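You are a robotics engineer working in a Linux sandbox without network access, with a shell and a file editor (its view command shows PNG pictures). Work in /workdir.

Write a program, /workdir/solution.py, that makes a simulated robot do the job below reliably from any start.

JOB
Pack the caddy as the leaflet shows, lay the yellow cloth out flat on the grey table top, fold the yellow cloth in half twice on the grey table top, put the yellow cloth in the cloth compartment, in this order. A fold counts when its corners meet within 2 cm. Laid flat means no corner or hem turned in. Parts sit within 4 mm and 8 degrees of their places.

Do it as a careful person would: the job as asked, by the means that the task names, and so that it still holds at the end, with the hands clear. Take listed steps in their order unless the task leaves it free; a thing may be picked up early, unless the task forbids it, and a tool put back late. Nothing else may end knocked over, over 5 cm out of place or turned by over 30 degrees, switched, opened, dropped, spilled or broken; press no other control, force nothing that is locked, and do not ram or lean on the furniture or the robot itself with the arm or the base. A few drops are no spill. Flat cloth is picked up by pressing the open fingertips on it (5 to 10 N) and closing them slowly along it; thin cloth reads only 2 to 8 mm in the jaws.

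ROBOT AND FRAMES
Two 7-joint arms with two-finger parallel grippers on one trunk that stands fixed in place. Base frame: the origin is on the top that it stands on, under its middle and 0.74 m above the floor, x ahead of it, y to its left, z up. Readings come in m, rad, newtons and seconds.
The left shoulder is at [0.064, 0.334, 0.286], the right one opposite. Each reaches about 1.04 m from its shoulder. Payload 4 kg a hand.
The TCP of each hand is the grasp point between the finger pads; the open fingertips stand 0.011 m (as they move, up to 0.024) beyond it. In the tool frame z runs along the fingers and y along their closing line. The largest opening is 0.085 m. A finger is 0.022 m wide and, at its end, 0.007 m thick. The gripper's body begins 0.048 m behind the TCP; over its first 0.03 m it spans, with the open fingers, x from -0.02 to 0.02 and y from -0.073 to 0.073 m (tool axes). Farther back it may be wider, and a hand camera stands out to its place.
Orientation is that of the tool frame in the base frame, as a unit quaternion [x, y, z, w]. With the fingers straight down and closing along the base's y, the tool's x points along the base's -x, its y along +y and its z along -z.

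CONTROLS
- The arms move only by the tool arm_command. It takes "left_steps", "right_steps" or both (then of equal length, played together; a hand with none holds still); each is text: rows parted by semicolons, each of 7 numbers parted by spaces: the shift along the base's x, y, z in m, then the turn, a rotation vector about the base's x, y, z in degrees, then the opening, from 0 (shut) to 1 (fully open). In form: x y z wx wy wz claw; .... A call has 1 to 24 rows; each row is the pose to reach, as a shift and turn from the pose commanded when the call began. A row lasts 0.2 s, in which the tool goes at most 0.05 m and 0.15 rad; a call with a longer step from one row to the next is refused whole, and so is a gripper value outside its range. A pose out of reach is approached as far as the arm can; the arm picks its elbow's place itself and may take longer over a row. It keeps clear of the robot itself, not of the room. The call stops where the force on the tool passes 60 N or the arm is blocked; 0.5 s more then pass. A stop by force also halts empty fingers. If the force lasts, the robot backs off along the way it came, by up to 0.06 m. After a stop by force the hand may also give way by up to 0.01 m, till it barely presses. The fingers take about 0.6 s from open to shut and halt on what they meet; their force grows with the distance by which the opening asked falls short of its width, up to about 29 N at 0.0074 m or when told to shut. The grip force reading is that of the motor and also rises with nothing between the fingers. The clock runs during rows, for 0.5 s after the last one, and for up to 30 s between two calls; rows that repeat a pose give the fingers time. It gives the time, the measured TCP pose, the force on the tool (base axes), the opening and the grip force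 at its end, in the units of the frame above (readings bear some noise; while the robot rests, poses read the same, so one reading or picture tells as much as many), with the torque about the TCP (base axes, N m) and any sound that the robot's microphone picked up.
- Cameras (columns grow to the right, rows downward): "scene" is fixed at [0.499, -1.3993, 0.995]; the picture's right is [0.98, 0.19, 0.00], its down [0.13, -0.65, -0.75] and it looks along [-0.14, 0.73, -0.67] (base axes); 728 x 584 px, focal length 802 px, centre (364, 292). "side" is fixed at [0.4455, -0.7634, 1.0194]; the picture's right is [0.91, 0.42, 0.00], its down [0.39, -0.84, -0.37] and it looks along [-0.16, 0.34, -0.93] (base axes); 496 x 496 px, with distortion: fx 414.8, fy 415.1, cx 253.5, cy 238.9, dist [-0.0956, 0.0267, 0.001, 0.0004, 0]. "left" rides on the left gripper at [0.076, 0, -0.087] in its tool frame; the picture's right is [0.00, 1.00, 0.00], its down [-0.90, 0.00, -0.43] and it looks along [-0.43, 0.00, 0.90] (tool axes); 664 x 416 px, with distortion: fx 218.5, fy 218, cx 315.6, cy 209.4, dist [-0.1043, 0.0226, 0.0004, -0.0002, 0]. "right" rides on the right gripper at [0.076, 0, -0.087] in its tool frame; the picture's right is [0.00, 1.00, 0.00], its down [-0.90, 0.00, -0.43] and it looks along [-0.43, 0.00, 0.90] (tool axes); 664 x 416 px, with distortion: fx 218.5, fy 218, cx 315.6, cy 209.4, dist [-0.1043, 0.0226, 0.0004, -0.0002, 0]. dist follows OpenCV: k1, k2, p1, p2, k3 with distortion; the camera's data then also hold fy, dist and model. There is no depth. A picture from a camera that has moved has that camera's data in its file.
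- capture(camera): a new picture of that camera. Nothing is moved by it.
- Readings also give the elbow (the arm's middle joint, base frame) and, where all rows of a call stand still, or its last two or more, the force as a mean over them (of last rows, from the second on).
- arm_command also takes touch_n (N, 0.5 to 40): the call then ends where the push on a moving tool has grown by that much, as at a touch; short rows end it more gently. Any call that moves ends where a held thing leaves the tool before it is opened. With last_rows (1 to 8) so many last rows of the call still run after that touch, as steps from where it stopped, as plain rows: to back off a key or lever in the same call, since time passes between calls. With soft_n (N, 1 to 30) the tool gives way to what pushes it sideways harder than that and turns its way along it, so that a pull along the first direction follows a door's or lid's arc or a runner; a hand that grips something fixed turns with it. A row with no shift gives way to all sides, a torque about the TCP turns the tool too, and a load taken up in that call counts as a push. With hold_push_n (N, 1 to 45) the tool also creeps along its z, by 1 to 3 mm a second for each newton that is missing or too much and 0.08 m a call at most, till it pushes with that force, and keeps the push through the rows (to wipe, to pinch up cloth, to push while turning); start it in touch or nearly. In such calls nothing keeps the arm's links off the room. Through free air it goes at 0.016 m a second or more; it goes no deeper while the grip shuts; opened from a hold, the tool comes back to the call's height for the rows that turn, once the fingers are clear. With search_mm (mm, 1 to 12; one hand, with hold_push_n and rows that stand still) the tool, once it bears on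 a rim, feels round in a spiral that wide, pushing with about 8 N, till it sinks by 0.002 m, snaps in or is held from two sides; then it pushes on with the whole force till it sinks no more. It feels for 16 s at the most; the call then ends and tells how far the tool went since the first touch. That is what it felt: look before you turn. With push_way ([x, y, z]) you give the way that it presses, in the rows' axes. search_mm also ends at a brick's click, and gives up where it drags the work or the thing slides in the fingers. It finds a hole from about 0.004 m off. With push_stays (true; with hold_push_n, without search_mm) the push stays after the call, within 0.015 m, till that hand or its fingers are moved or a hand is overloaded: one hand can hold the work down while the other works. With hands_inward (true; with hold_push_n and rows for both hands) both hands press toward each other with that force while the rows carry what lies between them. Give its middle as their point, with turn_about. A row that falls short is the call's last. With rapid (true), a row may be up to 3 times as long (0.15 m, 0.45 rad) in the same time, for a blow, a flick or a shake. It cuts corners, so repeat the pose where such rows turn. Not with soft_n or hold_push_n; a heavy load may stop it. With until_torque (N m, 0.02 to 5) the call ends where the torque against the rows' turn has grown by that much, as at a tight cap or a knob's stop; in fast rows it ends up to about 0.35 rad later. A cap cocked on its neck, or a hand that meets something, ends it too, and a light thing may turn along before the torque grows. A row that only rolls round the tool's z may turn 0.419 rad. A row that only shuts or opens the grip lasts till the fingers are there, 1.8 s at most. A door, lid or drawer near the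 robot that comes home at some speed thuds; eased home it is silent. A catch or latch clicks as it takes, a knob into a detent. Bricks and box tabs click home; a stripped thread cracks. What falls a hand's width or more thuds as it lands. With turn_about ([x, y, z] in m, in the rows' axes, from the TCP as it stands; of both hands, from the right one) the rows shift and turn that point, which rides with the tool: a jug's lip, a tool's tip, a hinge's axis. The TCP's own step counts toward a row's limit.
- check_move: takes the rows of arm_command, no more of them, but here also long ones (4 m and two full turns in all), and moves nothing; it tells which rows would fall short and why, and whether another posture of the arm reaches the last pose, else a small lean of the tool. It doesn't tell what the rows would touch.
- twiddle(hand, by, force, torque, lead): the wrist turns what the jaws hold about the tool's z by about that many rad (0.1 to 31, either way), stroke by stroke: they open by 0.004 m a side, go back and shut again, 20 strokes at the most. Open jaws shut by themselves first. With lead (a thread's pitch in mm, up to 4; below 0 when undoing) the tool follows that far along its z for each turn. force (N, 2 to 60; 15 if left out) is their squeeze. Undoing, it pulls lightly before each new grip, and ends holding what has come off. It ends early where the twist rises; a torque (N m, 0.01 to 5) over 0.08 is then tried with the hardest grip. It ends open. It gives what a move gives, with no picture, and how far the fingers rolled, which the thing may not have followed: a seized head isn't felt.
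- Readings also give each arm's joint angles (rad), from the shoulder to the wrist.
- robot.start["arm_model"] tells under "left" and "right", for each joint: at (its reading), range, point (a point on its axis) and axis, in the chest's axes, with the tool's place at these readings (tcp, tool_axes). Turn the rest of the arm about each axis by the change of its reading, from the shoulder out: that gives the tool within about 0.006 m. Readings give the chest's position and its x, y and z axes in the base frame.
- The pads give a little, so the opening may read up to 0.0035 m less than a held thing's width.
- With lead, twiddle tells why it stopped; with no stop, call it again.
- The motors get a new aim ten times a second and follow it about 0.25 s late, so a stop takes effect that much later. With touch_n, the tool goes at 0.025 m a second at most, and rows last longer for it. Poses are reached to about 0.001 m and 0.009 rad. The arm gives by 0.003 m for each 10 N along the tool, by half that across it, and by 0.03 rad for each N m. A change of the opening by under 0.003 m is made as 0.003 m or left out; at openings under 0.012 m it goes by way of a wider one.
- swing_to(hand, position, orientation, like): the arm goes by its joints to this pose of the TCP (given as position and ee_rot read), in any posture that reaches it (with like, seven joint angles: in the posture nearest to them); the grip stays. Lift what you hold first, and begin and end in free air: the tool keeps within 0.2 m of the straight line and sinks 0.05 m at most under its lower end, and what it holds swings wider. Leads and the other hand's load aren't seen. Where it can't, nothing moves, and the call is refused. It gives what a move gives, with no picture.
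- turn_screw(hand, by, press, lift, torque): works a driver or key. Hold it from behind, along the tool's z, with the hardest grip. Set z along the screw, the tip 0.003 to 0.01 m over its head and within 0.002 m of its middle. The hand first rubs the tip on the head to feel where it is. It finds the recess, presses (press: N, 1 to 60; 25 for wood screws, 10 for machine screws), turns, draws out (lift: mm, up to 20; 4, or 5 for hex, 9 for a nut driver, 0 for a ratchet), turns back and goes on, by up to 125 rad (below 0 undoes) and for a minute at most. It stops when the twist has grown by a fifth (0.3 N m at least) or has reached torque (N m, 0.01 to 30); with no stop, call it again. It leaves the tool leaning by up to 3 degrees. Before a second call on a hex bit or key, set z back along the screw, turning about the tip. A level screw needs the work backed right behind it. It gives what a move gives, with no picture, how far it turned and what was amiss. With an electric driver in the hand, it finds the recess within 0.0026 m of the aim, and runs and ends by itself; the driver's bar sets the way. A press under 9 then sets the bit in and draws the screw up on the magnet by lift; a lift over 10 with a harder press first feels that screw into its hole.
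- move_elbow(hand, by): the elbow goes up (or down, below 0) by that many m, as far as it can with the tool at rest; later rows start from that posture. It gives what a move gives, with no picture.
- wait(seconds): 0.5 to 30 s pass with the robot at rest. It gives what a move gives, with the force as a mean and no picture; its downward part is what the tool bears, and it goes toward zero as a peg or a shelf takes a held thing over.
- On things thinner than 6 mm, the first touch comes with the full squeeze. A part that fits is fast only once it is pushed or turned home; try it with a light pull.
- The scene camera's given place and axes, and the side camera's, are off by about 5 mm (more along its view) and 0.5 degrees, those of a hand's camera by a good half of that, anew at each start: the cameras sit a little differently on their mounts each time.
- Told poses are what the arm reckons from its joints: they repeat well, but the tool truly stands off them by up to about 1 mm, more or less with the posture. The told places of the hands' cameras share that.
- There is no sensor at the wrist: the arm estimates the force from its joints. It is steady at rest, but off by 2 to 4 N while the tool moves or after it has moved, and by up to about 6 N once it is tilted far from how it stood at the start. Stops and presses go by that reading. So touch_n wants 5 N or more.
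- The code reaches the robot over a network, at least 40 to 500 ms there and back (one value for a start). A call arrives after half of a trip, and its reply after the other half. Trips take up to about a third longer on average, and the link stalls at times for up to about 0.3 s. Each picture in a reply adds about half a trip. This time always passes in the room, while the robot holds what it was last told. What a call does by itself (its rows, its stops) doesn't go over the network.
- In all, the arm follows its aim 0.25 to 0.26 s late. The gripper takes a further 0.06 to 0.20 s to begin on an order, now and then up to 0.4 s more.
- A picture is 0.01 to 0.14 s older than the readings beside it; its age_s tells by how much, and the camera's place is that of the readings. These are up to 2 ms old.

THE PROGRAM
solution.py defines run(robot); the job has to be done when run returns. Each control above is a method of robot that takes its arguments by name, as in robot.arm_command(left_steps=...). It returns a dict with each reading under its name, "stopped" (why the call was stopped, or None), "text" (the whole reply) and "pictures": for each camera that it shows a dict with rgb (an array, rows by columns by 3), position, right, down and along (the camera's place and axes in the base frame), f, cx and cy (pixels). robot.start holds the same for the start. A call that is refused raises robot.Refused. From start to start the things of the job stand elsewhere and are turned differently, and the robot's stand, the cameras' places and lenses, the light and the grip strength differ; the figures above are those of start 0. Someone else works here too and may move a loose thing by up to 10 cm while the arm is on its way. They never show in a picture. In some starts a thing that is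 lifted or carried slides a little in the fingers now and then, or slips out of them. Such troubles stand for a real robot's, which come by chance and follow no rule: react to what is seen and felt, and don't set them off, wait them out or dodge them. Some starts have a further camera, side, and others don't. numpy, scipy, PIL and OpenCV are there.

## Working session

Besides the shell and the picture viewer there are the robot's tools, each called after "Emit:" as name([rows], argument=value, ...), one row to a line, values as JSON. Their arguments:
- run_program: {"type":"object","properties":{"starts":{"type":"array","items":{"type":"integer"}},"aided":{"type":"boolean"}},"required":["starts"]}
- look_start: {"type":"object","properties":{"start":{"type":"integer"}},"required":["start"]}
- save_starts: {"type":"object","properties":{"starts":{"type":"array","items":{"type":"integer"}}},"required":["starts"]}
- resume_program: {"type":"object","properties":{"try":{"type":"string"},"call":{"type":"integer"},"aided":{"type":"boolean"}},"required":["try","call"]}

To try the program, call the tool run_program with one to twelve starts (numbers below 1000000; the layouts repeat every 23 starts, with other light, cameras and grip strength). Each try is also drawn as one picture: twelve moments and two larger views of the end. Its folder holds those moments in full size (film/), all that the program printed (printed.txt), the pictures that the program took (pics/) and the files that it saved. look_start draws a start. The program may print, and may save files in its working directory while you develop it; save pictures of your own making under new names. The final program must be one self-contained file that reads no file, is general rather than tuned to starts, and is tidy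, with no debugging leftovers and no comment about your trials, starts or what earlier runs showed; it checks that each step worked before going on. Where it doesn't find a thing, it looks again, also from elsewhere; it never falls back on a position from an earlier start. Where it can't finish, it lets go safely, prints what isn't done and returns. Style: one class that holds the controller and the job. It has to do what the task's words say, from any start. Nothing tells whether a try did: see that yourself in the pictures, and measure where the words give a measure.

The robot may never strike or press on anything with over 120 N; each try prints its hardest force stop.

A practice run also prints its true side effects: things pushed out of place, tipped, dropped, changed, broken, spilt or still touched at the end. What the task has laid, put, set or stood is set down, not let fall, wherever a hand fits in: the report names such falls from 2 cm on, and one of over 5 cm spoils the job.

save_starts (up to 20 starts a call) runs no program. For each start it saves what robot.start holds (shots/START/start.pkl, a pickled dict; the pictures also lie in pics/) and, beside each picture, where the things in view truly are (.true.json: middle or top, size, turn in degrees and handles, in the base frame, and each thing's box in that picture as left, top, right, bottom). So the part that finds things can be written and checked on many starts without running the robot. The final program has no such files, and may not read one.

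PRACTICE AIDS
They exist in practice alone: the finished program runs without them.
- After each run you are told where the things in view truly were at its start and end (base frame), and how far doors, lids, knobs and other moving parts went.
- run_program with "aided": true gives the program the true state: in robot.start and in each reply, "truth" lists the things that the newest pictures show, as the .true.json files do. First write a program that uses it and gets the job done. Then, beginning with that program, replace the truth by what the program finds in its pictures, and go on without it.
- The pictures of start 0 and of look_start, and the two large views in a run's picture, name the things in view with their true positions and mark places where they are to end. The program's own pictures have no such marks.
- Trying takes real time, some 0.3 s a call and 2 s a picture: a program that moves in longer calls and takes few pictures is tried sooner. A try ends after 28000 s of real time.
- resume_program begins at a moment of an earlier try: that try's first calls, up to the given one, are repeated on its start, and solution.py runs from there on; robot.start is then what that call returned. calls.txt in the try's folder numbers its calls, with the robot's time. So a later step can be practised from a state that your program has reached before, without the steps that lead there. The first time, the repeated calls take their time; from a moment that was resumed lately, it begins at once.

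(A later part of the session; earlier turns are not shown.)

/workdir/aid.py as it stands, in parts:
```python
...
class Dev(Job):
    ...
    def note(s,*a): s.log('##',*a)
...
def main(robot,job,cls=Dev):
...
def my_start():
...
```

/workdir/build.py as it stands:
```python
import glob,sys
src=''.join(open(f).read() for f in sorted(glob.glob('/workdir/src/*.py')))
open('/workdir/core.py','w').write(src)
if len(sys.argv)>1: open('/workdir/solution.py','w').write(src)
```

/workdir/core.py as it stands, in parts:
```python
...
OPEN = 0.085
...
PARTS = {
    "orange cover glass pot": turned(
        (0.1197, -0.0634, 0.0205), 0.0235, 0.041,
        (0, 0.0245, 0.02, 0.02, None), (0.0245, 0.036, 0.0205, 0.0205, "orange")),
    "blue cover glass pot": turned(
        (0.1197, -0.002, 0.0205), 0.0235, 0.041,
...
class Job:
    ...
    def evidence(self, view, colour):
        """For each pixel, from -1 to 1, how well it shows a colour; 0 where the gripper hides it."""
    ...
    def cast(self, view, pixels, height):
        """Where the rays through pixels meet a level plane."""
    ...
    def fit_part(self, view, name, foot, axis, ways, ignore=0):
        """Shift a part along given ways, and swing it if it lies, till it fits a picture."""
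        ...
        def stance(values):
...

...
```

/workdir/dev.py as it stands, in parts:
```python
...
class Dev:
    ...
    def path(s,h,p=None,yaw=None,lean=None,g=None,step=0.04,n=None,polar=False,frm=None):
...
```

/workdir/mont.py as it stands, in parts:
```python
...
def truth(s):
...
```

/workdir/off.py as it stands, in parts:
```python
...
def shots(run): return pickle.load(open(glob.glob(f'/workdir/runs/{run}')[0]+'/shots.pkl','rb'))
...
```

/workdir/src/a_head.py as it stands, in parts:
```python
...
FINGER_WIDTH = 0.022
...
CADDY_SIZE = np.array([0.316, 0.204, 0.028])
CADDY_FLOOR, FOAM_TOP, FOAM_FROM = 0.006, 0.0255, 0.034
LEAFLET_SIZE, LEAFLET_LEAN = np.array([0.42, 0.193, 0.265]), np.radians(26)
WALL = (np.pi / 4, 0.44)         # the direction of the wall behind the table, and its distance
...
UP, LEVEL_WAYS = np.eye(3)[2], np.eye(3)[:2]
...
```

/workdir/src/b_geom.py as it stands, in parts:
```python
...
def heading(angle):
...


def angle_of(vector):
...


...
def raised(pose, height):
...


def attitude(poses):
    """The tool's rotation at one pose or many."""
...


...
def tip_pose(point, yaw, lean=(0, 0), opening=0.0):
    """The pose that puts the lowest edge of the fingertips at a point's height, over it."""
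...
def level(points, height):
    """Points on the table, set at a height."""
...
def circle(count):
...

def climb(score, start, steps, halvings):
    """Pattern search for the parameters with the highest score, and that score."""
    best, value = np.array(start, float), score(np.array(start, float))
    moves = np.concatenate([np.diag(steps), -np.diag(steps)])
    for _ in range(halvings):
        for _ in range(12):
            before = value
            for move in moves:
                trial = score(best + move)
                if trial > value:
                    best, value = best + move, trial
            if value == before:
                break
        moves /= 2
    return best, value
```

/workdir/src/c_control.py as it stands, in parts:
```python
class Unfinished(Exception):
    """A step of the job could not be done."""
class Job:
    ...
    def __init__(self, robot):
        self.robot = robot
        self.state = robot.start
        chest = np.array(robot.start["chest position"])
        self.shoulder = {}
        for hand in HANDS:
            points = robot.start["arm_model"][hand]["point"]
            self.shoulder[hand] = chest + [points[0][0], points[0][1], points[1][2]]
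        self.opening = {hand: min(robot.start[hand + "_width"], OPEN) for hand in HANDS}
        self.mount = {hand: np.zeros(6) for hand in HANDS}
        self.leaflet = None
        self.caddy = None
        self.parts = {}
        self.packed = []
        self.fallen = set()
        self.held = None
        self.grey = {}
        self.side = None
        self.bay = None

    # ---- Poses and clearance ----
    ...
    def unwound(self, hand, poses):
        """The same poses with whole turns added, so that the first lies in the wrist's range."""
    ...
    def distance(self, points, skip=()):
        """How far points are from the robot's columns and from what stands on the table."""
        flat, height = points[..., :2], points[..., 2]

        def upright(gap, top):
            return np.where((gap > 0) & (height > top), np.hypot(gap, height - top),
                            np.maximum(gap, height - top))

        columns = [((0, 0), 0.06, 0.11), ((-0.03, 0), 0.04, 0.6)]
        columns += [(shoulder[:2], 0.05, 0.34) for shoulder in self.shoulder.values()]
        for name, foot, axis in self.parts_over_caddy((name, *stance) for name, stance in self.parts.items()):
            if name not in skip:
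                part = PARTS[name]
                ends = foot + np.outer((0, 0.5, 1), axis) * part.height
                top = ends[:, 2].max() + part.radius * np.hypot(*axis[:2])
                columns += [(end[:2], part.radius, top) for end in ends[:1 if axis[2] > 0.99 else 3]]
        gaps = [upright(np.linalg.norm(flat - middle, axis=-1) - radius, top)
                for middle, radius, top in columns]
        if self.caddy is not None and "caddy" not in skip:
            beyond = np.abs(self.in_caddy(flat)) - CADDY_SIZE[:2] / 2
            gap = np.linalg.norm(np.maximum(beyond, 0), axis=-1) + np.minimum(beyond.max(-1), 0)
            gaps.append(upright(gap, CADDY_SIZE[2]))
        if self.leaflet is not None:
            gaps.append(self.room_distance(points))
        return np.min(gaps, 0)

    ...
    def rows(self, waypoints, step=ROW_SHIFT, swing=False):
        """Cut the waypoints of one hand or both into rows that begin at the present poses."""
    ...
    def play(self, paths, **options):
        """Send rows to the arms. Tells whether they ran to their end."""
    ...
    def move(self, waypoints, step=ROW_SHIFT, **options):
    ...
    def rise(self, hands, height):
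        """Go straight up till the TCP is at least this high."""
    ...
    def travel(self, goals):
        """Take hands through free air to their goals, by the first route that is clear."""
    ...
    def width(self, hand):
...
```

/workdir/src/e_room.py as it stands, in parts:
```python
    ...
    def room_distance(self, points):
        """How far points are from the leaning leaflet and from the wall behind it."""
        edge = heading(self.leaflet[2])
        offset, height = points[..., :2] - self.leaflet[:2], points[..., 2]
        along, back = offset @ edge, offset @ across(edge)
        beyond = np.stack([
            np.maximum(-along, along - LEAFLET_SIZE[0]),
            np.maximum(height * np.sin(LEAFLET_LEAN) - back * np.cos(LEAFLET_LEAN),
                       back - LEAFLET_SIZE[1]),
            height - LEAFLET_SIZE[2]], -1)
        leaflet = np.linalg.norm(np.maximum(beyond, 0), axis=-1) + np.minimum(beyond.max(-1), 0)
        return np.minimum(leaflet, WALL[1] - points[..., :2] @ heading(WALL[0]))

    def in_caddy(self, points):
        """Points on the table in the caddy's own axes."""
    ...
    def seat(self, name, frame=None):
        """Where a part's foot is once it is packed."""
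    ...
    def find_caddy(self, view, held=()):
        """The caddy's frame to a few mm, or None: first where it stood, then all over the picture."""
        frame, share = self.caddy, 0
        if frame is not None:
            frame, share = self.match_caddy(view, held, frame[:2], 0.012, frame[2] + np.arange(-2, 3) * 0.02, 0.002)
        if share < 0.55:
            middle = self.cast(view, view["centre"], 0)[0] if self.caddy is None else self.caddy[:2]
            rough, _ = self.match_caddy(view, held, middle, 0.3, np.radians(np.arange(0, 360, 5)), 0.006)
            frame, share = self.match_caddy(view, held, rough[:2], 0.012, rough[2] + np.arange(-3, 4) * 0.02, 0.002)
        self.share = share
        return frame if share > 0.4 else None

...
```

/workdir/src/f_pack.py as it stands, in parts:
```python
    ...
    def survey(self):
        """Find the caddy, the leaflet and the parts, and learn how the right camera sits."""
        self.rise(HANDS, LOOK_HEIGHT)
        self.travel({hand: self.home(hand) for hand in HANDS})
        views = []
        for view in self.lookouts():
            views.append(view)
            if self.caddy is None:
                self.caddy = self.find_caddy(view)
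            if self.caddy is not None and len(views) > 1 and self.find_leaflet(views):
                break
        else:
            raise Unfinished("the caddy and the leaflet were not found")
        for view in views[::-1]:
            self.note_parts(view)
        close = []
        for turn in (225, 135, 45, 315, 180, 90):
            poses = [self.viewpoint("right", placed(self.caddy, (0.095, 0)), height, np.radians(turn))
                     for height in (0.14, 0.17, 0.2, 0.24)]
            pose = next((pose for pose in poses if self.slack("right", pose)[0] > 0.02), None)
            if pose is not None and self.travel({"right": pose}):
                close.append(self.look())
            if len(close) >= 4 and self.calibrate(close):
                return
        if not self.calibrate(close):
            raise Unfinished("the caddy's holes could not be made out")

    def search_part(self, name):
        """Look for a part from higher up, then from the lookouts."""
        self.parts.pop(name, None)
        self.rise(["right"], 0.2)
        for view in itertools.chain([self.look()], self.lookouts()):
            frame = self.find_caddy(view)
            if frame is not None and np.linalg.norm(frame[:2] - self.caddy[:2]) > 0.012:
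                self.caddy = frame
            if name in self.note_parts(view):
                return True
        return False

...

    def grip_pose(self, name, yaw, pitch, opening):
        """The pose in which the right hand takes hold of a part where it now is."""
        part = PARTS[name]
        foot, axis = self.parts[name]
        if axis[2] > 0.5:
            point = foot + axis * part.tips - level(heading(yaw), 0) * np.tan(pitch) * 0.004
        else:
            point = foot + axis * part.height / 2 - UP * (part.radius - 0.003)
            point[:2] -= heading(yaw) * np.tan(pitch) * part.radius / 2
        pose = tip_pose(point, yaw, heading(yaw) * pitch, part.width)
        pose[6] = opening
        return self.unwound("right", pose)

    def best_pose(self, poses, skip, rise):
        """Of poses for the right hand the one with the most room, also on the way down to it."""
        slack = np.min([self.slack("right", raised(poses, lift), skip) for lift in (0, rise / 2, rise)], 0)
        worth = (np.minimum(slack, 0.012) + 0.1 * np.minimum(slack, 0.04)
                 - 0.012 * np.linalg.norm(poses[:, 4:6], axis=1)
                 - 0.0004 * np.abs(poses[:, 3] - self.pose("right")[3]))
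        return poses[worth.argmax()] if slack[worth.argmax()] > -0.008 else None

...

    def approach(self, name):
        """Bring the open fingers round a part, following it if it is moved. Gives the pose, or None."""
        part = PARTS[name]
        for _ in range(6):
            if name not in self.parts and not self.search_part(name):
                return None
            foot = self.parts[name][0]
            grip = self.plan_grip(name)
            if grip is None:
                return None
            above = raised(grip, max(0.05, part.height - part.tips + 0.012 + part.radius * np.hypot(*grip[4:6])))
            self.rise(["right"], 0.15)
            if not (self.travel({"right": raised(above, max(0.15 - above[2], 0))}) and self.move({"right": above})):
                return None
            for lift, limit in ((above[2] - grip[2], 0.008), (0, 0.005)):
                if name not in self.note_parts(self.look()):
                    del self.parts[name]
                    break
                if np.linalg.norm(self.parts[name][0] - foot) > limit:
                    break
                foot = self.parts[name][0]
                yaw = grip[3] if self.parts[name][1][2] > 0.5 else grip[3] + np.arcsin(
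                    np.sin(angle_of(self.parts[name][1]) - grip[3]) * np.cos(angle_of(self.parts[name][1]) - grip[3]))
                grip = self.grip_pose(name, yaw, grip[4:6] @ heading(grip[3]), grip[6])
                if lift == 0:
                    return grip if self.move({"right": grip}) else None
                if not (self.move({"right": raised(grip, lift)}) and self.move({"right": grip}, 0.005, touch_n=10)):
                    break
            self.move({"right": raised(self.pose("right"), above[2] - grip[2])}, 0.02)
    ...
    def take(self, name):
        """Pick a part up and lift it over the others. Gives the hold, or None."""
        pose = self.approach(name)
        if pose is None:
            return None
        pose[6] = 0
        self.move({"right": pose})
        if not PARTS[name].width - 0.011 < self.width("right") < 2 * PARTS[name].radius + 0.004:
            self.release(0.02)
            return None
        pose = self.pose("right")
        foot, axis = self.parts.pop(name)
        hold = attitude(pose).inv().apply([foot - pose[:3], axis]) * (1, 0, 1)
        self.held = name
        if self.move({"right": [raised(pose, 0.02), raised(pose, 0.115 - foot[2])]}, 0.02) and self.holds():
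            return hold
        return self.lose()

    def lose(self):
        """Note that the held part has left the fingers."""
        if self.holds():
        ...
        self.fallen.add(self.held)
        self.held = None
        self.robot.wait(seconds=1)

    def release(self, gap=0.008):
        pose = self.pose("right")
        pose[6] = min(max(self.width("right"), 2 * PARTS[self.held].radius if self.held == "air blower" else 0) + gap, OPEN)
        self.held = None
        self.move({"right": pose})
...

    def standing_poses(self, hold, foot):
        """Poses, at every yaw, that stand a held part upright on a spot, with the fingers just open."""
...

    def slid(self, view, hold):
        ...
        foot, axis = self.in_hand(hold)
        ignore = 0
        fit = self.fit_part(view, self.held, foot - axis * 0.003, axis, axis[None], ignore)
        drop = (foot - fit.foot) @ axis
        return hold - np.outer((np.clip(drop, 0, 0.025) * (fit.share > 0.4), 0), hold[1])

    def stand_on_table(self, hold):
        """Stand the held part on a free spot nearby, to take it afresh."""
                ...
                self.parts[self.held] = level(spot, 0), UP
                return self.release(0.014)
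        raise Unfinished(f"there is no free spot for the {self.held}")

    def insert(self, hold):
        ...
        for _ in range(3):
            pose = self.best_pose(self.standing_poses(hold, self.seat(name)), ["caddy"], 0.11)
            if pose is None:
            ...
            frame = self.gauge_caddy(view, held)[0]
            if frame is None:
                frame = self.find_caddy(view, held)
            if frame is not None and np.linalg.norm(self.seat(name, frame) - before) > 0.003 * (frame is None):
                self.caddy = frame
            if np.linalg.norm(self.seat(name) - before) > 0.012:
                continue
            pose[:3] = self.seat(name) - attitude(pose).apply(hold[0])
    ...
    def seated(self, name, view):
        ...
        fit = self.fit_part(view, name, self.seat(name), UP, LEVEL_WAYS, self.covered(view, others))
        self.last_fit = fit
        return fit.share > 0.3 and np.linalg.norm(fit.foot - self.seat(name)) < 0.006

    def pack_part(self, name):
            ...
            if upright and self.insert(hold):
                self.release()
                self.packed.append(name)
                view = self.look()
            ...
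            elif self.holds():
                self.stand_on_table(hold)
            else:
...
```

```bash
cd /workdir && python3 - <<'E'
import re
p='src/f_pack.py'; s=open(p).read()
s=s.replace("""        if not PARTS[name].width - 0.011 < self.width("right") < 2 * PARTS[name].radius + 0.004:
            self.release(0.02)
""","""        if not PARTS[name].width - 0.011 < self.width("right") < 2 * PARTS[name].radius + 0.004:
            self.release(name, 0.02)
""")
s=s.replace("""        self.robot.wait(seconds=1)
""","""        self.state = self.robot.wait(seconds=1)
""")
s=s.replace("""    def release(self, gap=0.008):
        pose = self.pose("right")
        pose[6] = min(max(self.width("right"), 2 * PARTS[self.held].radius if self.held == "air blower" else 0) + gap, OPEN)
""","""    def release(self, name, gap=0.008):
        pose = self.pose("right")
        pose[6] = min(max(self.width("right"), PARTS[name].width) + gap, OPEN)
""")
s=s.replace("""        ignore = 0
        fit = self.fit_part(view, self.held, foot - axis * 0.003, axis, axis[None], ignore)
""","""        fit = self.fit_part(view, self.held, foot - axis * 0.003, axis, axis[None])
""")
s=s.replace("""                return self.release(0.014)
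""","""                return self.release(self.held, 0.014)
""")
s=s.replace("""            if frame is None:
                frame = self.find_caddy(view, held)
            if frame is not None and np.linalg.norm(self.seat(name, frame) - before) > 0.003 * (frame is None):
                self.caddy = frame
""","""            if frame is None:
                frame = self.find_caddy(view, held)
                if frame is None or np.linalg.norm(self.seat(name, frame) - before) < 0.004:
                    frame = self.caddy
            self.caddy = frame
""")
s=s.replace("""                self.release()
                self.packed""","""                self.release(name)
                self.packed""")
s=s.replace("        self.last_fit = fit\n","")
open(p,'w').write(s)
p='src/e_room.py'; s=open(p).read()
s=s.replace("        self.share = share\n","")
open(p,'w').write(s)
p='src/c_control.py'; s=open(p).read()
s=s.replace("        self.side = None\n        self.bay = None\n","")
open(p,'w').write(s)
E
python3 build.py
cat > solution.py <<'E'
import sys; sys.path.insert(0,'/workdir')
from aid import *
class D(Dev):
    def slid(s,view,hold):
        h=Dev.slid(s,view,hold); s.note('slid',s.held,(h-hold)[0]); return h
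    def seated(s,name,view):
        r=Dev.seated(s,name,view); s.note('seated',name,r); return r
    def find_part(s,view,name,near=None,fallen=False):
        r=Dev.find_part(s,view,name,near,fallen)
        return r
    def take(s,name):
        s.note('take',name,s.parts.get(name)); r=Dev.take(s,name); s.note('took',name,r); return r
    def insert(s,hold):
        r=Dev.insert(s,hold); s.note('insert',r); return r
def job(d):
    d.survey()
    for n in PARTS: d.pack_part(n)
    print('done',d.state['time'])
def run(robot): main(robot,job,D)
E
```

```text
(no output)
```

Emit:
run_program(starts=[17,18,22,25], aided=true)

```text
start 17: the program ran to its end; ended at 200 s after 127 calls; force stops 0; side effects: none; picture: runs/026_start17/film.png
truly, at the start (base frame, m): optics caddy middle [0.545, -0.496, 0.014], turned 137.0 degrees; air blower middle [0.521, -0.694, 0.049], turned 102.0 degrees; lens cleaner bottle middle [0.247, -0.345, 0.044], turned -49.0 degrees; swab tube middle [0.13, -0.422, 0.04], turned 17.0 degrees; lens brush middle [0.308, -0.537, 0.037], turned 128.0 degrees; magnifying loupe middle [0.375, -0.282, 0.022], turned 116.0 degrees; blue cover glass pot middle [0.258, -0.431, 0.018], turned -108.0 degrees; orange cover glass pot middle [0.432, -0.642, 0.018], turned -20.0 degrees; yellow cloth middle [0.131, -0.12, 0.021], its own corners [[0.035, -0.149, 0.001], [0.096, -0.113, 0.001], [0.261, -0.09, 0.001], [0.154, -0.15, 0.018]], 19% lying open; grey table top top [0.318, -0.177, 0.0], turned -45.0 degrees; cloth compartment top [0.59, -0.538, 0.006], turned 137.0 degrees; leaflet middle [0.585, -0.176, 0.133], turned -55.0 degrees
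truly, at the end (base frame, m): optics caddy middle [0.535, -0.501, 0.014], turned 137.0 degrees; air blower middle [0.554, -0.52, 0.03], turned 140.0 degrees; lens cleaner bottle middle [0.445, -0.511, 0.05], turned -163.0 degrees; swab tube middle [0.479, -0.473, 0.046], turned -43.0 degrees; lens brush middle [0.511, -0.439, 0.043], turned 38.0 degrees; magnifying loupe middle [0.539, -0.407, 0.028], turned 36.0 degrees; blue cover glass pot middle [0.449, -0.418, 0.024], turned -167.0 degrees; orange cover glass pot middle [0.491, -0.372, 0.024], turned -19.0 degrees; yellow cloth middle [0.131, -0.12, 0.021], its own corners [[0.035, -0.149, 0.001], [0.096, -0.113, 0.001], [0.261, -0.09, 0.001], [0.154, -0.15, 0.018]], 19% lying open; grey table top top [0.318, -0.177, 0.0], turned -45.0 degrees; cloth compartment top [0.581, -0.543, 0.006], turned 137.0 degrees; leaflet middle [0.585, -0.176, 0.133], turned -55.0 degrees
Traceback (most recent call last):
  File "/workdir/aid.py", line 40, in main
    try: job(d)
         ~~~^^^
  File "solution.py", line 17, in job
    for n in PARTS: d.pack_part(n)
                    ~~~~~~~~~~~^^^
  File "/workdir/core.py", line 883, in pack_part
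    raise Unfinished(f"the {name} could not be packed")
core.Unfinished: the air blower could not be packed

start 18: the program ran to its end; ended at 228 s after 130 calls; force stops 0; side effects: none; picture: runs/026_start18/film.png
truly, at the start (base frame, m): optics caddy middle [0.475, -0.41, 0.014], turned -45.0 degrees; air blower middle [0.241, -0.459, 0.049], turned 56.0 degrees; lens cleaner bottle middle [0.324, -0.511, 0.044], turned -21.0 degrees; swab tube middle [0.64, -0.636, 0.04], turned 81.0 degrees; lens brush middle [0.479, -0.721, 0.037], turned 159.0 degrees; magnifying loupe middle [0.313, -0.595, 0.022], turned -94.0 degrees; blue cover glass pot middle [0.413, -0.57, 0.018], turned 85.0 degrees; orange cover glass pot middle [0.544, -0.747, 0.018], turned 138.0 degrees; yellow cloth middle [0.185, -0.227, 0.017], its own corners [[0.1, -0.208, 0.001], [0.162, -0.25, 0.001], [0.322, -0.246, 0.001], [0.185, -0.284, 0.001]], 21% lying open; grey table top top [0.354, -0.212, 0.0], turned -45.0 degrees; cloth compartment top [0.431, -0.366, 0.006], turned -45.0 degrees; leaflet middle [0.593, -0.142, 0.133], turned -49.0 degrees
truly, at the end (base frame, m): optics caddy middle [0.473, -0.41, 0.014], turned -46.0 degrees; air blower middle [0.6, -0.45, 0.055], turned 63.0 degrees; lens cleaner bottle middle [0.563, -0.404, 0.05], turned 29.0 degrees; swab tube middle [0.526, -0.44, 0.046], turned 82.0 degrees; lens brush middle [0.493, -0.473, 0.043], turned -111.0 degrees; magnifying loupe middle [0.465, -0.505, 0.028], turned 168.0 degrees; blue cover glass pot middle [0.555, -0.496, 0.024], turned 85.0 degrees; orange cover glass pot middle [0.511, -0.539, 0.024], turned 137.0 degrees; yellow cloth middle [0.185, -0.227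, 0.017], its own corners [[0.1, -0.208, 0.001], [0.162, -0.25, 0.001], [0.322, -0.246, 0.001], [0.185, -0.284, 0.001]], 21% lying open; grey table top top [0.354, -0.212, 0.0], turned -45.0 degrees; cloth compartment top [0.429, -0.366, 0.006], turned -46.0 degrees; leaflet middle [0.593, -0.142, 0.133], turned -49.0 degrees
done 227.3

start 22: the program ran to its end; ended at 215 s after 130 calls; force stops 0; side effects: none; picture: runs/026_start22/film.png
truly, at the start (base frame, m): optics caddy middle [0.485, -0.423, 0.014], turned -50.0 degrees; air blower middle [0.462, -0.747, 0.049], turned -54.0 degrees; lens cleaner bottle middle [0.213, -0.484, 0.044], turned -137.0 degrees; swab tube middle [0.421, -0.59, 0.04], turned 118.0 degrees; lens brush middle [0.419, -0.663, 0.037], turned 25.0 degrees; magnifying loupe middle [0.377, -0.549, 0.022], turned 76.0 degrees; blue cover glass pot middle [0.279, -0.55, 0.018], turned 154.0 degrees; orange cover glass pot middle [0.588, -0.658, 0.018], turned 29.0 degrees; yellow cloth middle [0.165, -0.224, 0.019], its own corners [[0.093, -0.184, 0.001], [0.147, -0.245, 0.001], [0.288, -0.268, 0.001], [0.171, -0.265, 0.01]], 19% lying open; grey table top top [0.354, -0.212, 0.0], turned -45.0 degrees; cloth compartment top [0.445, -0.375, 0.006], turned -50.0 degrees; leaflet middle [0.565, -0.102, 0.133], turned -45.0 degrees
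truly, at the end (base frame, m): optics caddy middle [0.485, -0.424, 0.014], turned -50.0 degrees; air blower middle [0.608, -0.474, 0.055], turned -114.0 degrees; lens cleaner bottle middle [0.575, -0.426, 0.05], turned -43.0 degrees; swab tube middle [0.537, -0.459, 0.046], turned 128.0 degrees; lens brush middle [0.501, -0.489, 0.043], turned -15.0 degrees; magnifying loupe middle [0.47, -0.516, 0.028], turned 48.0 degrees; blue cover glass pot middle [0.561, -0.517, 0.024], turned -155.0 degrees; orange cover glass pot middle [0.513, -0.557, 0.024], turned 31.0 degrees; yellow cloth middle [0.165, -0.224, 0.019], its own corners [[0.093, -0.184, 0.001], [0.147, -0.245, 0.001], [0.288, -0.268, 0.001], [0.171, -0.265, 0.01]], 19% lying open; grey table top top [0.354, -0.212, 0.0], turned -45.0 degrees; cloth compartment top [0.445, -0.376, 0.006], turned -50.0 degrees; leaflet middle [0.565, -0.102, 0.133], turned -45.0 degrees
done 214.8

start 25: the program ran to its end; ended at 245 s after 129 calls; force stops 0; side effects: none; picture: runs/026_start25/film.png
truly, at the start (base frame, m): optics caddy middle [0.52, -0.48, 0.014], turned -46.0 degrees; air blower middle [0.425, -0.676, 0.049], turned 179.0 degrees; lens cleaner bottle middle [0.289, -0.316, 0.044], turned 128.0 degrees; swab tube middle [0.555, -0.712, 0.04], turned -31.0 degrees; lens brush middle [0.444, -0.753, 0.037], turned -32.0 degrees; magnifying loupe middle [0.169, -0.417, 0.022], turned -127.0 degrees; blue cover glass pot middle [0.262, -0.418, 0.018], turned -128.0 degrees; orange cover glass pot middle [0.317, -0.618, 0.018], turned 142.0 degrees; yellow cloth middle [0.078, -0.177, 0.015], its own corners [[0.008, -0.116, 0.001], [0.103, -0.154, 0.011], [0.208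, -0.211, 0.001], [0.091, -0.271, 0.001]], 23% lying open; grey table top top [0.354, -0.212, 0.0], turned -45.0 degrees; cloth compartment top [0.477, -0.435, 0.006], turned -46.0 degrees; leaflet middle [0.598, -0.152, 0.133], turned -47.0 degrees
truly, at the end (base frame, m): optics caddy middle [0.524, -0.478, 0.014], turned -48.0 degrees; air blower middle [0.649, -0.523, 0.055], turned -106.0 degrees; lens cleaner bottle middle [0.615, -0.475, 0.05], turned 118.0 degrees; swab tube middle [0.578, -0.51, 0.046], turned -31.0 degrees; lens brush middle [0.542, -0.542, 0.043], turned -113.0 degrees; magnifying loupe middle [0.514, -0.572, 0.028], turned -147.0 degrees; blue cover glass pot middle [0.603, -0.567, 0.024], turned -49.0 degrees; orange cover glass pot middle [0.558, -0.608, 0.024], turned 155.0 degrees; yellow cloth middle [0.078, -0.177, 0.015], its own corners [[0.008, -0.116, 0.001], [0.103, -0.154, 0.011], [0.208, -0.211, 0.001], [0.091, -0.271, 0.001]], 23% lying open; grey table top top [0.354, -0.212, 0.0], turned -45.0 degrees; cloth compartment top [0.483, -0.432, 0.006], turned -48.0 degrees; leaflet middle [0.598, -0.152, 0.133], turned -47.0 degrees
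done 244.1
```

```bash
cd /workdir && grep -h '##' runs/026_start17/log.txt | cut -c1-200; tail -32 runs/026_start17/log.txt | cut -c1-220; for s in 18 22 25; do echo == $s; grep -h '##' runs/026_start$s/log.txt | grep -v 'take\|^ ' | cut -c1-100 | tr '\n' ' ' | cut -c1-1500; done
```

```text
## take orange cover glass pot (array([ 0.433, -0.64 ,  0.   ]), array([0., 0., 1.]))
## took orange cover glass pot [[-0.     0.     0.046]
## slid orange cover glass pot [-0.     0.     0.001]
## insert True
## seated orange cover glass pot True
## take blue cover glass pot (array([ 0.26 , -0.431,  0.   ]), array([0., 0., 1.]))
## took blue cover glass pot [[-0.005  0.     0.047]
## slid blue cover glass pot [0. 0. 0.]
## insert True
## seated blue cover glass pot True
## take magnifying loupe (array([ 0.375, -0.281,  0.   ]), array([0., 0., 1.]))
## took magnifying loupe [[ 0.    -0.     0.056]
## slid magnifying loupe [0. 0. 0.]
## insert True
## seated magnifying loupe True
## take lens brush (array([ 0.31 , -0.536,  0.   ]), array([0., 0., 1.]))
## took lens brush [[-0.     0.     0.049]
## slid lens brush [0.    0.    0.002]
## insert True
## seated lens brush True
## take swab tube (array([ 0.13 , -0.423,  0.   ]), array([0., 0., 1.]))
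## took swab tube [[ 0.028  0.     0.068]
## slid swab tube [0. 0. 0.]
## insert True
## seated swab tube True
## take lens cleaner bottle (array([ 0.247, -0.342,  0.   ]), array([0., 0., 1.]))
## took lens cleaner bottle [[ 0.012  0.     0.06 ]
## slid lens cleaner bottle [0. 0. 0.]
## insert True
## seated lens cleaner bottle True
## take air blower (array([ 0.522, -0.691,  0.   ]), array([0., 0., 1.]))
## took air blower [[-0.     0.     0.049]
## insert False
## take air blower None
## took air blower None
## take air blower (array([ 0.522, -0.557,  0.03 ]), array([0.648, 0.761, 0.   ]))
## took air blower None
## take air blower (array([ 0.522, -0.557,  0.03 ]), array([0.648, 0.761, 0.   ]))
## took air blower None
## take air blower (array([ 0.522, -0.557,  0.03 ]), array([0.648, 0.761, 0.   ]))
## took air blower None
## take air blower (array([ 0.522, -0.557,  0.03 ]), array([0.648, 0.761, 0.   ]))
## took air blower None
[111] t=181 rt=13 r n=2 p=[0.4423, -0.5144, 0.0686] F=[-0.2, -1.2, 0.5] w=0.0331 g=31.3 q=[-0.9, 0.6, -0.3, 1.9, -0.2, 0.6, -1.4] stopped in row 2 (right hand): it sank and bears again, or is held from two sides; the com
## insert True
[112] t=182 rt=2 r n=1 p=[0.4424, -0.5144, 0.0686] F=[0.4, -1.0, -0.4] w=0.0423 g=0.0 q=[-0.9, 0.6, -0.3, 1.9, -0.2, 0.6, -1.4] 
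[113] t=184 rt=2 r n=5 p=[0.4421, -0.5146, 0.1686] F=[-0.6, -0.5, 0.2] w=0.0423 g=0.0 q=[-0.9, 0.4, -0.3, 1.8, -0.2, 0.9, -1.5] 
[114] cap 29 right  ([[0.035, -0.149, 0.001], [0.096, -0.113, 0.001], [0.261, -0.09, 0.001], [0.154, -0.15, 0.018]], 0.19)
## seated lens cleaner bottle True
## take air blower (array([ 0.522, -0.691,  0.   ]), array([0., 0., 1.]))
[115] t=185 rt=2 r n=5 p=[0.5217, -0.6912, 0.149] F=[-0.6, -0.3, -0.3] w=0.0676 g=0.0 q=[-0.7, 0.8, -0.1, 1.2, 0.1, 1.2, -1.6] 
[116] t=186 rt=1 r n=1 p=[0.5231, -0.69, 0.1316] F=[0.1, 0.1, 1.6] w=0.0676 g=0.1 q=[-0.7, 0.8, -0.1, 1.2, 0.1, 1.1, -1.7] 
[117] cap 30 right  ([[0.035, -0.149, 0.001], [0.096, -0.113, 0.001], [0.261, -0.09, 0.001], [0.154, -0.15, 0.018]], 0.19)
[118] t=187 rt=1 r n=1 p=[0.5201, -0.6938, 0.1306] F=[1.0, -1.3, 1.7] w=0.0676 g=0.1 q=[-0.7, 0.8, -0.1, 1.2, 0.1, 1.1, -1.6] 
[119] t=191 rt=4 r n=18 p=[0.5202, -0.6941, 0.0467] F=[1.7, 0.4, 2.3] w=0.0676 g=0.0 q=[-0.7, 0.9, -0.1, 1.3, 0.1, 0.9, -1.6] 
[120] cap 31 right  ([[0.035, -0.149, 0.001], [0.096, -0.113, 0.001], [0.261, -0.09, 0.001], [0.154, -0.15, 0.018]], 0.19)
[121] t=192 rt=1 r n=1 p=[0.5197, -0.6956, 0.0451] F=[1.7, 1.5, 3.1] w=0.0676 g=0.1 q=[-0.7, 0.9, -0.1, 1.3, 0.1, 0.9, -1.6] 
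[122] t=194 rt=2 r n=1 p=[0.5194, -0.6963, 0.0491] F=[1.2, 0.1, 9.3] w=0.04 g=29.5 q=[-0.7, 0.9, -0.1, 1.3, 0.1, 0.9, -1.6] 
[123] t=196 rt=4 r n=7 p=[0.5185, -0.6953, 0.1578] F=[-0.4, -0.4, -1.4] w=0.04 g=29.4 q=[-0.7, 0.8, -0.1, 1.2, 0.1, 1.2, -1.6] 
## took air blower [[-0.     0.     0.049]
 [ 0.002 -0.    -1.   ]]
[124] t=198 rt=4 r n=15 p=[0.4845, -0.5511, 0.1633] F=[1.1, -0.5, -0.8] w=0.0 g=25.6 q=[-0.8, 0.6, -0.5, 1.6, 0.3, 1.0, -0.7] stopped in row 10 (right hand): the held thing left the tool; the commanded pose is now the me
## insert False
## take air blower None
[126] t=200 rt=1 r n=1 p=[0.4843, -0.5506, 0.2005] F=[1.4, -0.9, 0.1] w=0.0 g=26.0 q=[-0.8, 0.5, -0.5, 1.6, 0.3, 1.1, -0.7] 
[127] cap 32 right  ([[0.035, -0.149, 0.001], [0.096, -0.113, 0.001], [0.261, -0.09, 0.001], [0.154, -0.15, 0.018]], 0.19)
## took air blower None
## take air blower (array([ 0.522, -0.557,  0.03 ]), array([0.648, 0.761, 0.   ]))
## took air blower None
## take air blower (array([ 0.522, -0.557,  0.03 ]), array([0.648, 0.761, 0.   ]))
## took air blower None
## take air blower (array([ 0.522, -0.557,  0.03 ]), array([0.648, 0.761, 0.   ]))
## took air blower None
## take air blower (array([ 0.522, -0.557,  0.03 ]), array([0.648, 0.761, 0.   ]))
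## took air blower None
== 18
## took orange cover glass pot [[ 0.001  0.     0.045] ## slid orange cover glass pot [0. 0. 0.] ## insert True ## seated orange cover glass pot True ## took blue cover glass pot [[-0.    -0.     0.045] ## slid blue cover glass pot [0. 0. 0.] ## insert True ## seated blue cover glass pot True ## took magnifying loupe [[ 0.    -0.     0.057] ## slid magnifying loupe [0. 0. 0.] ## insert True ## seated magnifying loupe True ## took lens brush [[-0.001  0.     0.049] ## slid lens brush [-0.     0.     0.004] ## insert True ## seated lens brush True ## took swab tube [[ 0.     0.     0.07 ] ## slid swab tube [0.    0.    0.001] ## insert True ## seated swab tube True ## took lens cleaner bottle [[-0.    -0.     0.06 ] ## slid lens cleaner bottle [0. 0. 0.] ## insert True ## seated lens cleaner bottle True ## took air blower [[ 0.006 -0.     0.047] ## slid air blower [0.    0.    0.001] ## insert True ## seated air blower True 
== 22
## took orange cover glass pot [[-0.     0.     0.045] ## slid orange cover glass pot [-0.     0.     0.001] ## insert True ## seated orange cover glass pot True ## took blue cover glass pot [[ 0.001 -0.     0.046] ## slid blue cover glass pot [0. 0. 0.] ## insert True ## seated blue cover glass pot True ## took magnifying loupe [[-0.    -0.     0.056] ## slid magnifying loupe [-0.     0.     0.001] ## insert True ## seated magnifying loupe True ## took lens brush [[-0.     0.     0.049] ## slid lens brush [0. 0. 0.] ## insert True ## seated lens brush True ## took swab tube [[-0.     0.     0.071] ## slid swab tube [0. 0. 0.] ## insert True ## seated swab tube True ## took lens cleaner bottle [[ 0.009 -0.     0.06 ] ## slid lens cleaner bottle [0. 0. 0.] ## insert True ## seated lens cleaner bottle True ## took air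 blower [[ 0.    -0.     0.048] ## slid air blower [0.    0.    0.003] ## insert True ## seated air blower True 
== 25
## took orange cover glass pot [[ 0.    -0.     0.046] ## slid orange cover glass pot [0.    0.    0.001] ## insert True ## seated orange cover glass pot True ## took blue cover glass pot [[ 0.006  0.     0.047] ## slid blue cover glass pot [0.    0.    0.001] ## insert True ## seated blue cover glass pot True ## took magnifying loupe [[ 0.019  0.     0.055] ## slid magnifying loupe [0. 0. 0.] ## insert True ## seated magnifying loupe True ## took lens brush [[ 0.001  0.     0.049] ## slid lens brush [0. 0. 0.] ## insert True ## seated lens brush True ## took swab tube [[ 0.     0.     0.071] ## slid swab tube [0. 0. 0.] ## insert True ## seated swab tube True ## took lens cleaner bottle [[-0.008  0.     0.06 ] ## slid lens cleaner bottle [0. 0. 0.] ## insert True ## seated lens cleaner bottle True ## took air blower [[ 0.001  0.     0.05 ] ## slid air blower [0. 0. 0.] ## insert True ## seated air blower True 
```

```bash
cd /workdir && cat pick.py | head -40; python3 pick.py 2 1.3 '026_start17:31,32' 2>&1 | tail -3; cat off.py
```

```text
"""pick.py cols scale run:tagregex[:crop] ..."""
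import sys,re,glob
from mont import *
ims=[];lab=[]
for a in sys.argv[3:]:
    r,pat,*crop=a.split(':'); r=r.split('/'); run=glob.glob(f'runs/{r[0]}_start{r[1] if len(r)>1 else "*"}')
    for rr in sorted(run):
      for i,s in enumerate(pickle.load(open(rr+'/shots.pkl','rb'))):
        if (pat[0].isdigit() and str(i) in pat.split(',')) or (not pat[0].isdigit() and re.search(pat,s['tag'])):
            im=s['pic']['rgb']; k=float(sys.argv[2])
            if crop: im=im[100:350,166:466]
            ims.append(cv2.resize(im,None,fx=k,fy=k,interpolation=cv2.INTER_AREA if k<1 else cv2.INTER_CUBIC)); lab.append(f"{rr[5:8]}/{rr[14:]}:{i} {s['tag']}")
save('v/a.png',montage(ims,int(sys.argv[1]),lab))
  File "/workdir/mont.py", line 3, in montage
    H=max(i.shape[0] for i in ims); W=max(i.shape[1] for i in ims)
ValueError: max() iterable argument is empty
"""offline helpers"""
import pickle,glob,sys,time
from core import *
import core
from mont import montage,save
np.set_printoptions(precision=4,suppress=True,linewidth=200)
class Fake:
    def __init__(s,k): s.start=pickle.load(open(f'/workdir/shots/{k%23}/start.pkl','rb'))
def job(k=0): return Job(Fake(k))
def shots(run): return pickle.load(open(glob.glob(f'/workdir/runs/{run}')[0]+'/shots.pkl','rb'))
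def tr(s): return {a['name']:a for a in s['truth'] or []}
from aid import layout
np.set_printoptions(precision=4,suppress=True,linewidth=200)
def view(j,s):
    j.state=s['read']; return j.view_of(s['pic'],s['cam'])
```

```bash
cd /workdir && python3 pick.py 2 1.2 '026/17:31,32' && echo ok
```

```text
ok
```

View /workdir/v/a.png

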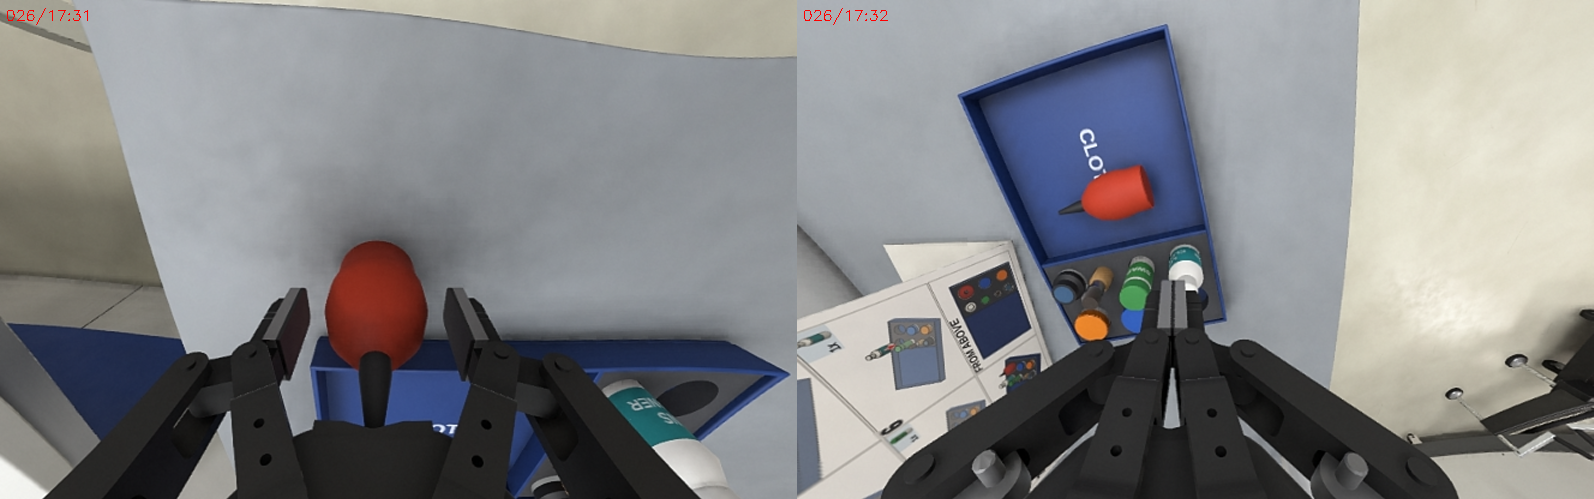

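```bash
cd /workdir && python3 - <<'E'
p='src/f_pack.py'; s=open(p).read()
a=s.index("    def grip_pose("); b=s.index("    def best_pose(")
s=s[:a]+'''    def grip_pose(self, name, stance, yaw, pitch, opening):
        """The pose in which the right hand takes hold of a part with a given foot and axis."""
        part = PARTS[name]
        foot, axis = stance
        depth = 0.004 if axis[2] > 0.5 else min(part.radius - 0.003, 0.012)
        point = foot + axis * (part.tips + 0.004) - depth * (UP + level(heading(yaw), 0) * np.tan(pitch))
        if axis[2] < 0.5:
            point[:2] += heading(yaw) * np.sin(pitch) * np.tan(abs(pitch)) * FINGER_WIDTH / 2
        pose = tip_pose(point, yaw, heading(yaw) * pitch, part.width)
        pose[6] = opening
        return self.unwound("right", pose)

'''+s[b:]
a=s.index("    def best_pose("); b=s.index("    def approach(")
s=s[:a]+'''    def best_pose(self, poses, skip, needed=-0.008):
        """Of poses for the right hand the one with the most room, also on the way down to it, or None."""
        slack = np.min([self.slack("right", raised(poses, lift), skip) for lift in (0, 0.05, 0.11)], 0)
        worth = (np.minimum(slack, 0.012) + 0.1 * np.minimum(slack, 0.04)
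                 - 0.012 * np.linalg.norm(poses[:, 4:6], axis=1)
                 - 0.0004 * np.abs(poses[:, 3] - self.pose("right")[3]))
        return poses[worth.argmax()] if slack[worth.argmax()] > needed else None

    def plan_grip(self, name, stance, to_stand=False):
        """A pose to take a part in, or None. To stand a lying part up, the hand leans toward its top."""
        axis = stance[1]
        pitches = (0.7, 0.8, 0.9) if to_stand else np.linspace(-0.6, 0.6, 13)
        ways = itertools.product(np.radians(np.arange(0, 360, 10)), pitches)
        if axis[2] < 0.5:
            ways = [(angle_of(axis) + turn, np.cos(turn) * pitch) for turn in (0, np.pi) for pitch in pitches]
        opening = min(2 * PARTS[name].radius + 0.02, OPEN)
        poses = np.array([self.grip_pose(name, stance, *way, opening) for way in ways])
        return self.best_pose(poses, [name], 0.003 if to_stand else -0.008)

'''+s[b:]
s=s.replace("""            foot = self.parts[name][0]
            grip = self.plan_grip(name)
            if grip is None:
                return None
""","""            foot, axis = self.parts[name]
            grip = self.plan_grip(name, (foot, axis), to_stand=True) if axis[2] < 0.5 else None
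            if grip is None:
                grip = self.plan_grip(name, (foot, axis))
            if grip is None:
                del self.parts[name]
                return None
""")
s=s.replace("""                foot = self.parts[name][0]
                yaw = grip[3] if self.parts[name][1][2] > 0.5 else grip[3] + np.arcsin(
                    np.sin(angle_of(self.parts[name][1]) - grip[3]) * np.cos(angle_of(self.parts[name][1]) - grip[3]))
                grip = self.grip_pose(name, yaw, grip[4:6] @ heading(grip[3]), grip[6])
""","""                swing = np.cross(axis, self.parts[name][1])[2]
                foot, axis = self.parts[name]
                grip = self.grip_pose(name, (foot, axis), grip[3] + swing, grip[4:6] @ heading(grip[3]), grip[6])
""")
s=s.replace("""                if np.linalg.norm(self.parts[name][0] - foot) > limit:
                    break
""","""                if np.linalg.norm(self.parts[name][0] - foot) > limit or self.parts[name][1] @ axis < 0.95:
                    break
""")
a=s.index("    def standing_poses("); b=s.index("    def slid(")
s=s[:a]+'''    def placing_poses(self, hold, foot, axis=UP):
        """Poses that give the held part a foot and an axis, with the fingers just open."""
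        yaws = np.radians(np.arange(0, 360, 10)) if axis[2] > 0.5 else angle_of(axis) + np.array([0, np.pi])
        pitches = np.arctan2(hold[1][0], -hold[1][2]) + np.arctan2(axis[:2] @ heading(yaws), axis[2])
        poses = np.array([[0, 0, 0, yaw, *heading(yaw) * pitch, PARTS[self.held].width + 0.008]
                          for yaw, pitch in zip(yaws, pitches)])
        poses[:, :3] = foot - attitude(poses).apply(hold[0])
        return np.array([self.unwound("right", pose) for pose in poses])[np.abs(pitches) < 1]

'''+s[b:]
a=s.index("    def stand_on_table("); b=s.index("    def insert(")
s=s[:a]+'''    def set_on_table(self, hold):
        """Stand the held part on a free spot, or else lay it so that it can be stood up next."""
        name, here = self.held, self.pose("right")[:2]
        spots = [here + step * way for step in np.arange(0, 0.3, 0.04) for way in circle(12)]
        spots = [spot for spot in spots if self.distance(level(spot, 0.01)) > 0.06
                 and np.linalg.norm(self.cloth - spot, axis=1).min() > 0.07
                 and 0.27 < np.linalg.norm(spot - self.shoulder["right"][:2]) < 0.55
                 and spot @ heading(WALL[0]) > TABLE_FRONT + 0.1]
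        stances = [(level(spot, 0), UP) for spot in spots]
        stances += [(level(spot, PARTS[name].radius) - axis * PARTS[name].height / 2, axis)
                    for spot in spots for axis in level(circle(8), 0)]
        for foot, axis in stances:
            poses = self.placing_poses(hold, foot, axis)
            pose = self.best_pose(poses, [], 0.004) if len(poses) else None
            if pose is None or axis[2] < 0.5 and self.plan_grip(name, (foot, axis), to_stand=True) is None:
                continue
            pose[6] = 0
            if not (self.travel({"right": raised(pose, 0.13)}) and self.move({"right": raised(pose, 0.03)}, 0.025)):
                return self.lose()
            self.move({"right": raised(pose, -0.012)}, 0.003, touch_n=6)
            self.parts[name] = foot, axis
            return self.release(name, 0.016)
        raise Unfinished(f"there is no free spot for the {name}")

'''+s[b:]
s=s.replace("""self.best_pose(self.standing_poses(hold, self.seat(name)), ["caddy"], 0.11)""","""self.best_pose(self.placing_poses(hold, self.seat(name)), ["caddy"])""")
s=s.replace("self.stand_on_table(hold)","self.set_on_table(hold)")
s=s.replace("""        self.rise(["right"], 0.2)
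        for view in itertools.chain""","""        pose = self.pose("right")
        pose[[2, 6]] = max(pose[2], 0.2), OPEN
        self.move({"right": pose})
        for view in itertools.chain""")
s=s.replace("""        for view in views[::-1]:
            self.note_parts(view)
""","""        for view in views[::-1]:
            self.note_parts(view)
        self.cloth = np.concatenate([self.cloth_spots(view) for view in views])
""")
s=s.replace("""    def search_part(""","""    def cloth_spots(self, view):
        \"\"\"Spots on the table that a picture shows the cloth on.\"\"\"
        mask = cv2.erode((self.evidence(view, "yellow") > 0.5).astype(np.uint8), np.ones((5, 5), np.uint8))
        pixels = np.argwhere(mask[::4, ::4])[:, ::-1] * 4
        return self.cast(view, pixels, 0.005) if len(pixels) else np.zeros((0, 2))

    def search_part(""")
s=s.replace("np.linalg.norm(self.cloth - spot, axis=1).min() > 0.07","np.linalg.norm(self.cloth - spot, axis=1).min(initial=1) > 0.07")
open(p,'w').write(s)
p='src/c_control.py'; s=open(p).read()
s=s.replace("""            beyond = np.abs(self.in_caddy(flat)) - CADDY_SIZE[:2] / 2
            gap = np.linalg.norm(np.maximum(beyond, 0), axis=-1) + np.minimum(beyond.max(-1), 0)
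            gaps.append(upright(gap, CADDY_SIZE[2]))
""","""            local = self.in_caddy(flat)
            gap = np.maximum(from_box(np.abs(local) - CADDY_SIZE[:2] / 2),
                             -from_box(np.abs(local - BAY_MIDDLE) - BAY_SIZE / 2))
            gaps.append(upright(gap, CADDY_SIZE[2]))
""")
s=s.replace("        self.held = None\n        self.grey","        self.held = None\n        self.cloth = None\n        self.grey")
open(p,'w').write(s)
p='src/e_room.py'; s=open(p).read()
s=s.replace("""        leaflet = np.linalg.norm(np.maximum(beyond, 0), axis=-1) + np.minimum(beyond.max(-1), 0)
        return np.minimum(leaflet, WALL""","""        return np.minimum(from_box(beyond), WALL""")
open(p,'w').write(s)
p='src/b_geom.py'; s=open(p).read()
s=s.replace("def climb(",'''def from_box(beyond):
    """The signed distance from a box, given how far a point is beyond each pair of its sides."""
    return np.linalg.norm(np.maximum(beyond, 0), axis=-1) + np.minimum(beyond.max(-1), 0)


def climb(''')
open(p,'w').write(s)
p='src/a_head.py'; s=open(p).read()
s=s.replace("LEAFLET_SIZE,","BAY_MIDDLE, BAY_SIZE = np.array([-0.0615, 0]), np.array([0.184, 0.196])     # the cloth compartment\nLEAFLET_SIZE,",1)
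s=s.replace("BENCH =","TABLE_FRONT = -0.24             # where the table's front edge is, in that direction\nBENCH =",1)
open(p,'w').write(s)
E
python3 build.py
cat > solution.py <<'E'
import sys; sys.path.insert(0,'/workdir')
from aid import *
rng=np.random.default_rng(my_start())
class D(Dev):
    dropped=set()
    def seated(s,name,view):
        r=Dev.seated(s,name,view); s.note('seated',name,r); return r
    def note_parts(s,view):
        r=Dev.note_parts(s,view)
        for n in s.fallen:
            if n in r:
                f,a=s.parts[n]; t=s.truth.get(n,{}); s.note('seen',n,f+a*PARTS[n].height/2,a,'true',t.get('centre'),t.get('yaw')); s.shots[-1]['tag']='F '+n; s.shots[-1]['marks'].append((n,f,a))
            elif n not in s.packed: s.note('unseen',n,s.truth.get(n,{}).get('centre')); s.shots[-1]['tag']='U '+n
        s.shots[-1]['room']=(s.caddy,s.leaflet,list(s.packed))
        return r
    def take(s,name):
        s.note('take',name); r=Dev.take(s,name); s.note('took',name,None if r is None else r.ravel()); return r
    def set_on_table(s,hold):
        s.note('set_on_table'); return Dev.set_on_table(s,hold)
    def insert(s,hold):
        if s.held not in s.dropped:
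            s.dropped.add(s.held)
            p=s.best_pose(s.placing_poses(hold,s.seat(s.held)),['caddy']); p=raised(p,.11); p[6]=0
            path=s.rows({'right':p},swing=True)['right']; k=max(1,int(rng.uniform(.1,.9)*len(path))); path=path[:k+3]; path[k:,6]=0.06
            s.play({'right':path}); s.play({'right':[s.pose('right')*[1,1,1,1,1,1,0]]}); s.note('DROPPED',s.held); return False
        r=Dev.insert(s,hold); s.note('insert',r); return r
def job(d):
    d.survey()
    for n in PARTS:
        try: d.pack_part(n)
        except Unfinished as e:
            print(e); d.note('FAILED',e); d.fallen.discard(n)
            if d.held: d.release(d.held)
    print('done',d.state['time'])
def run(robot): main(robot,job,D)
E
```

```text
(no output)
```

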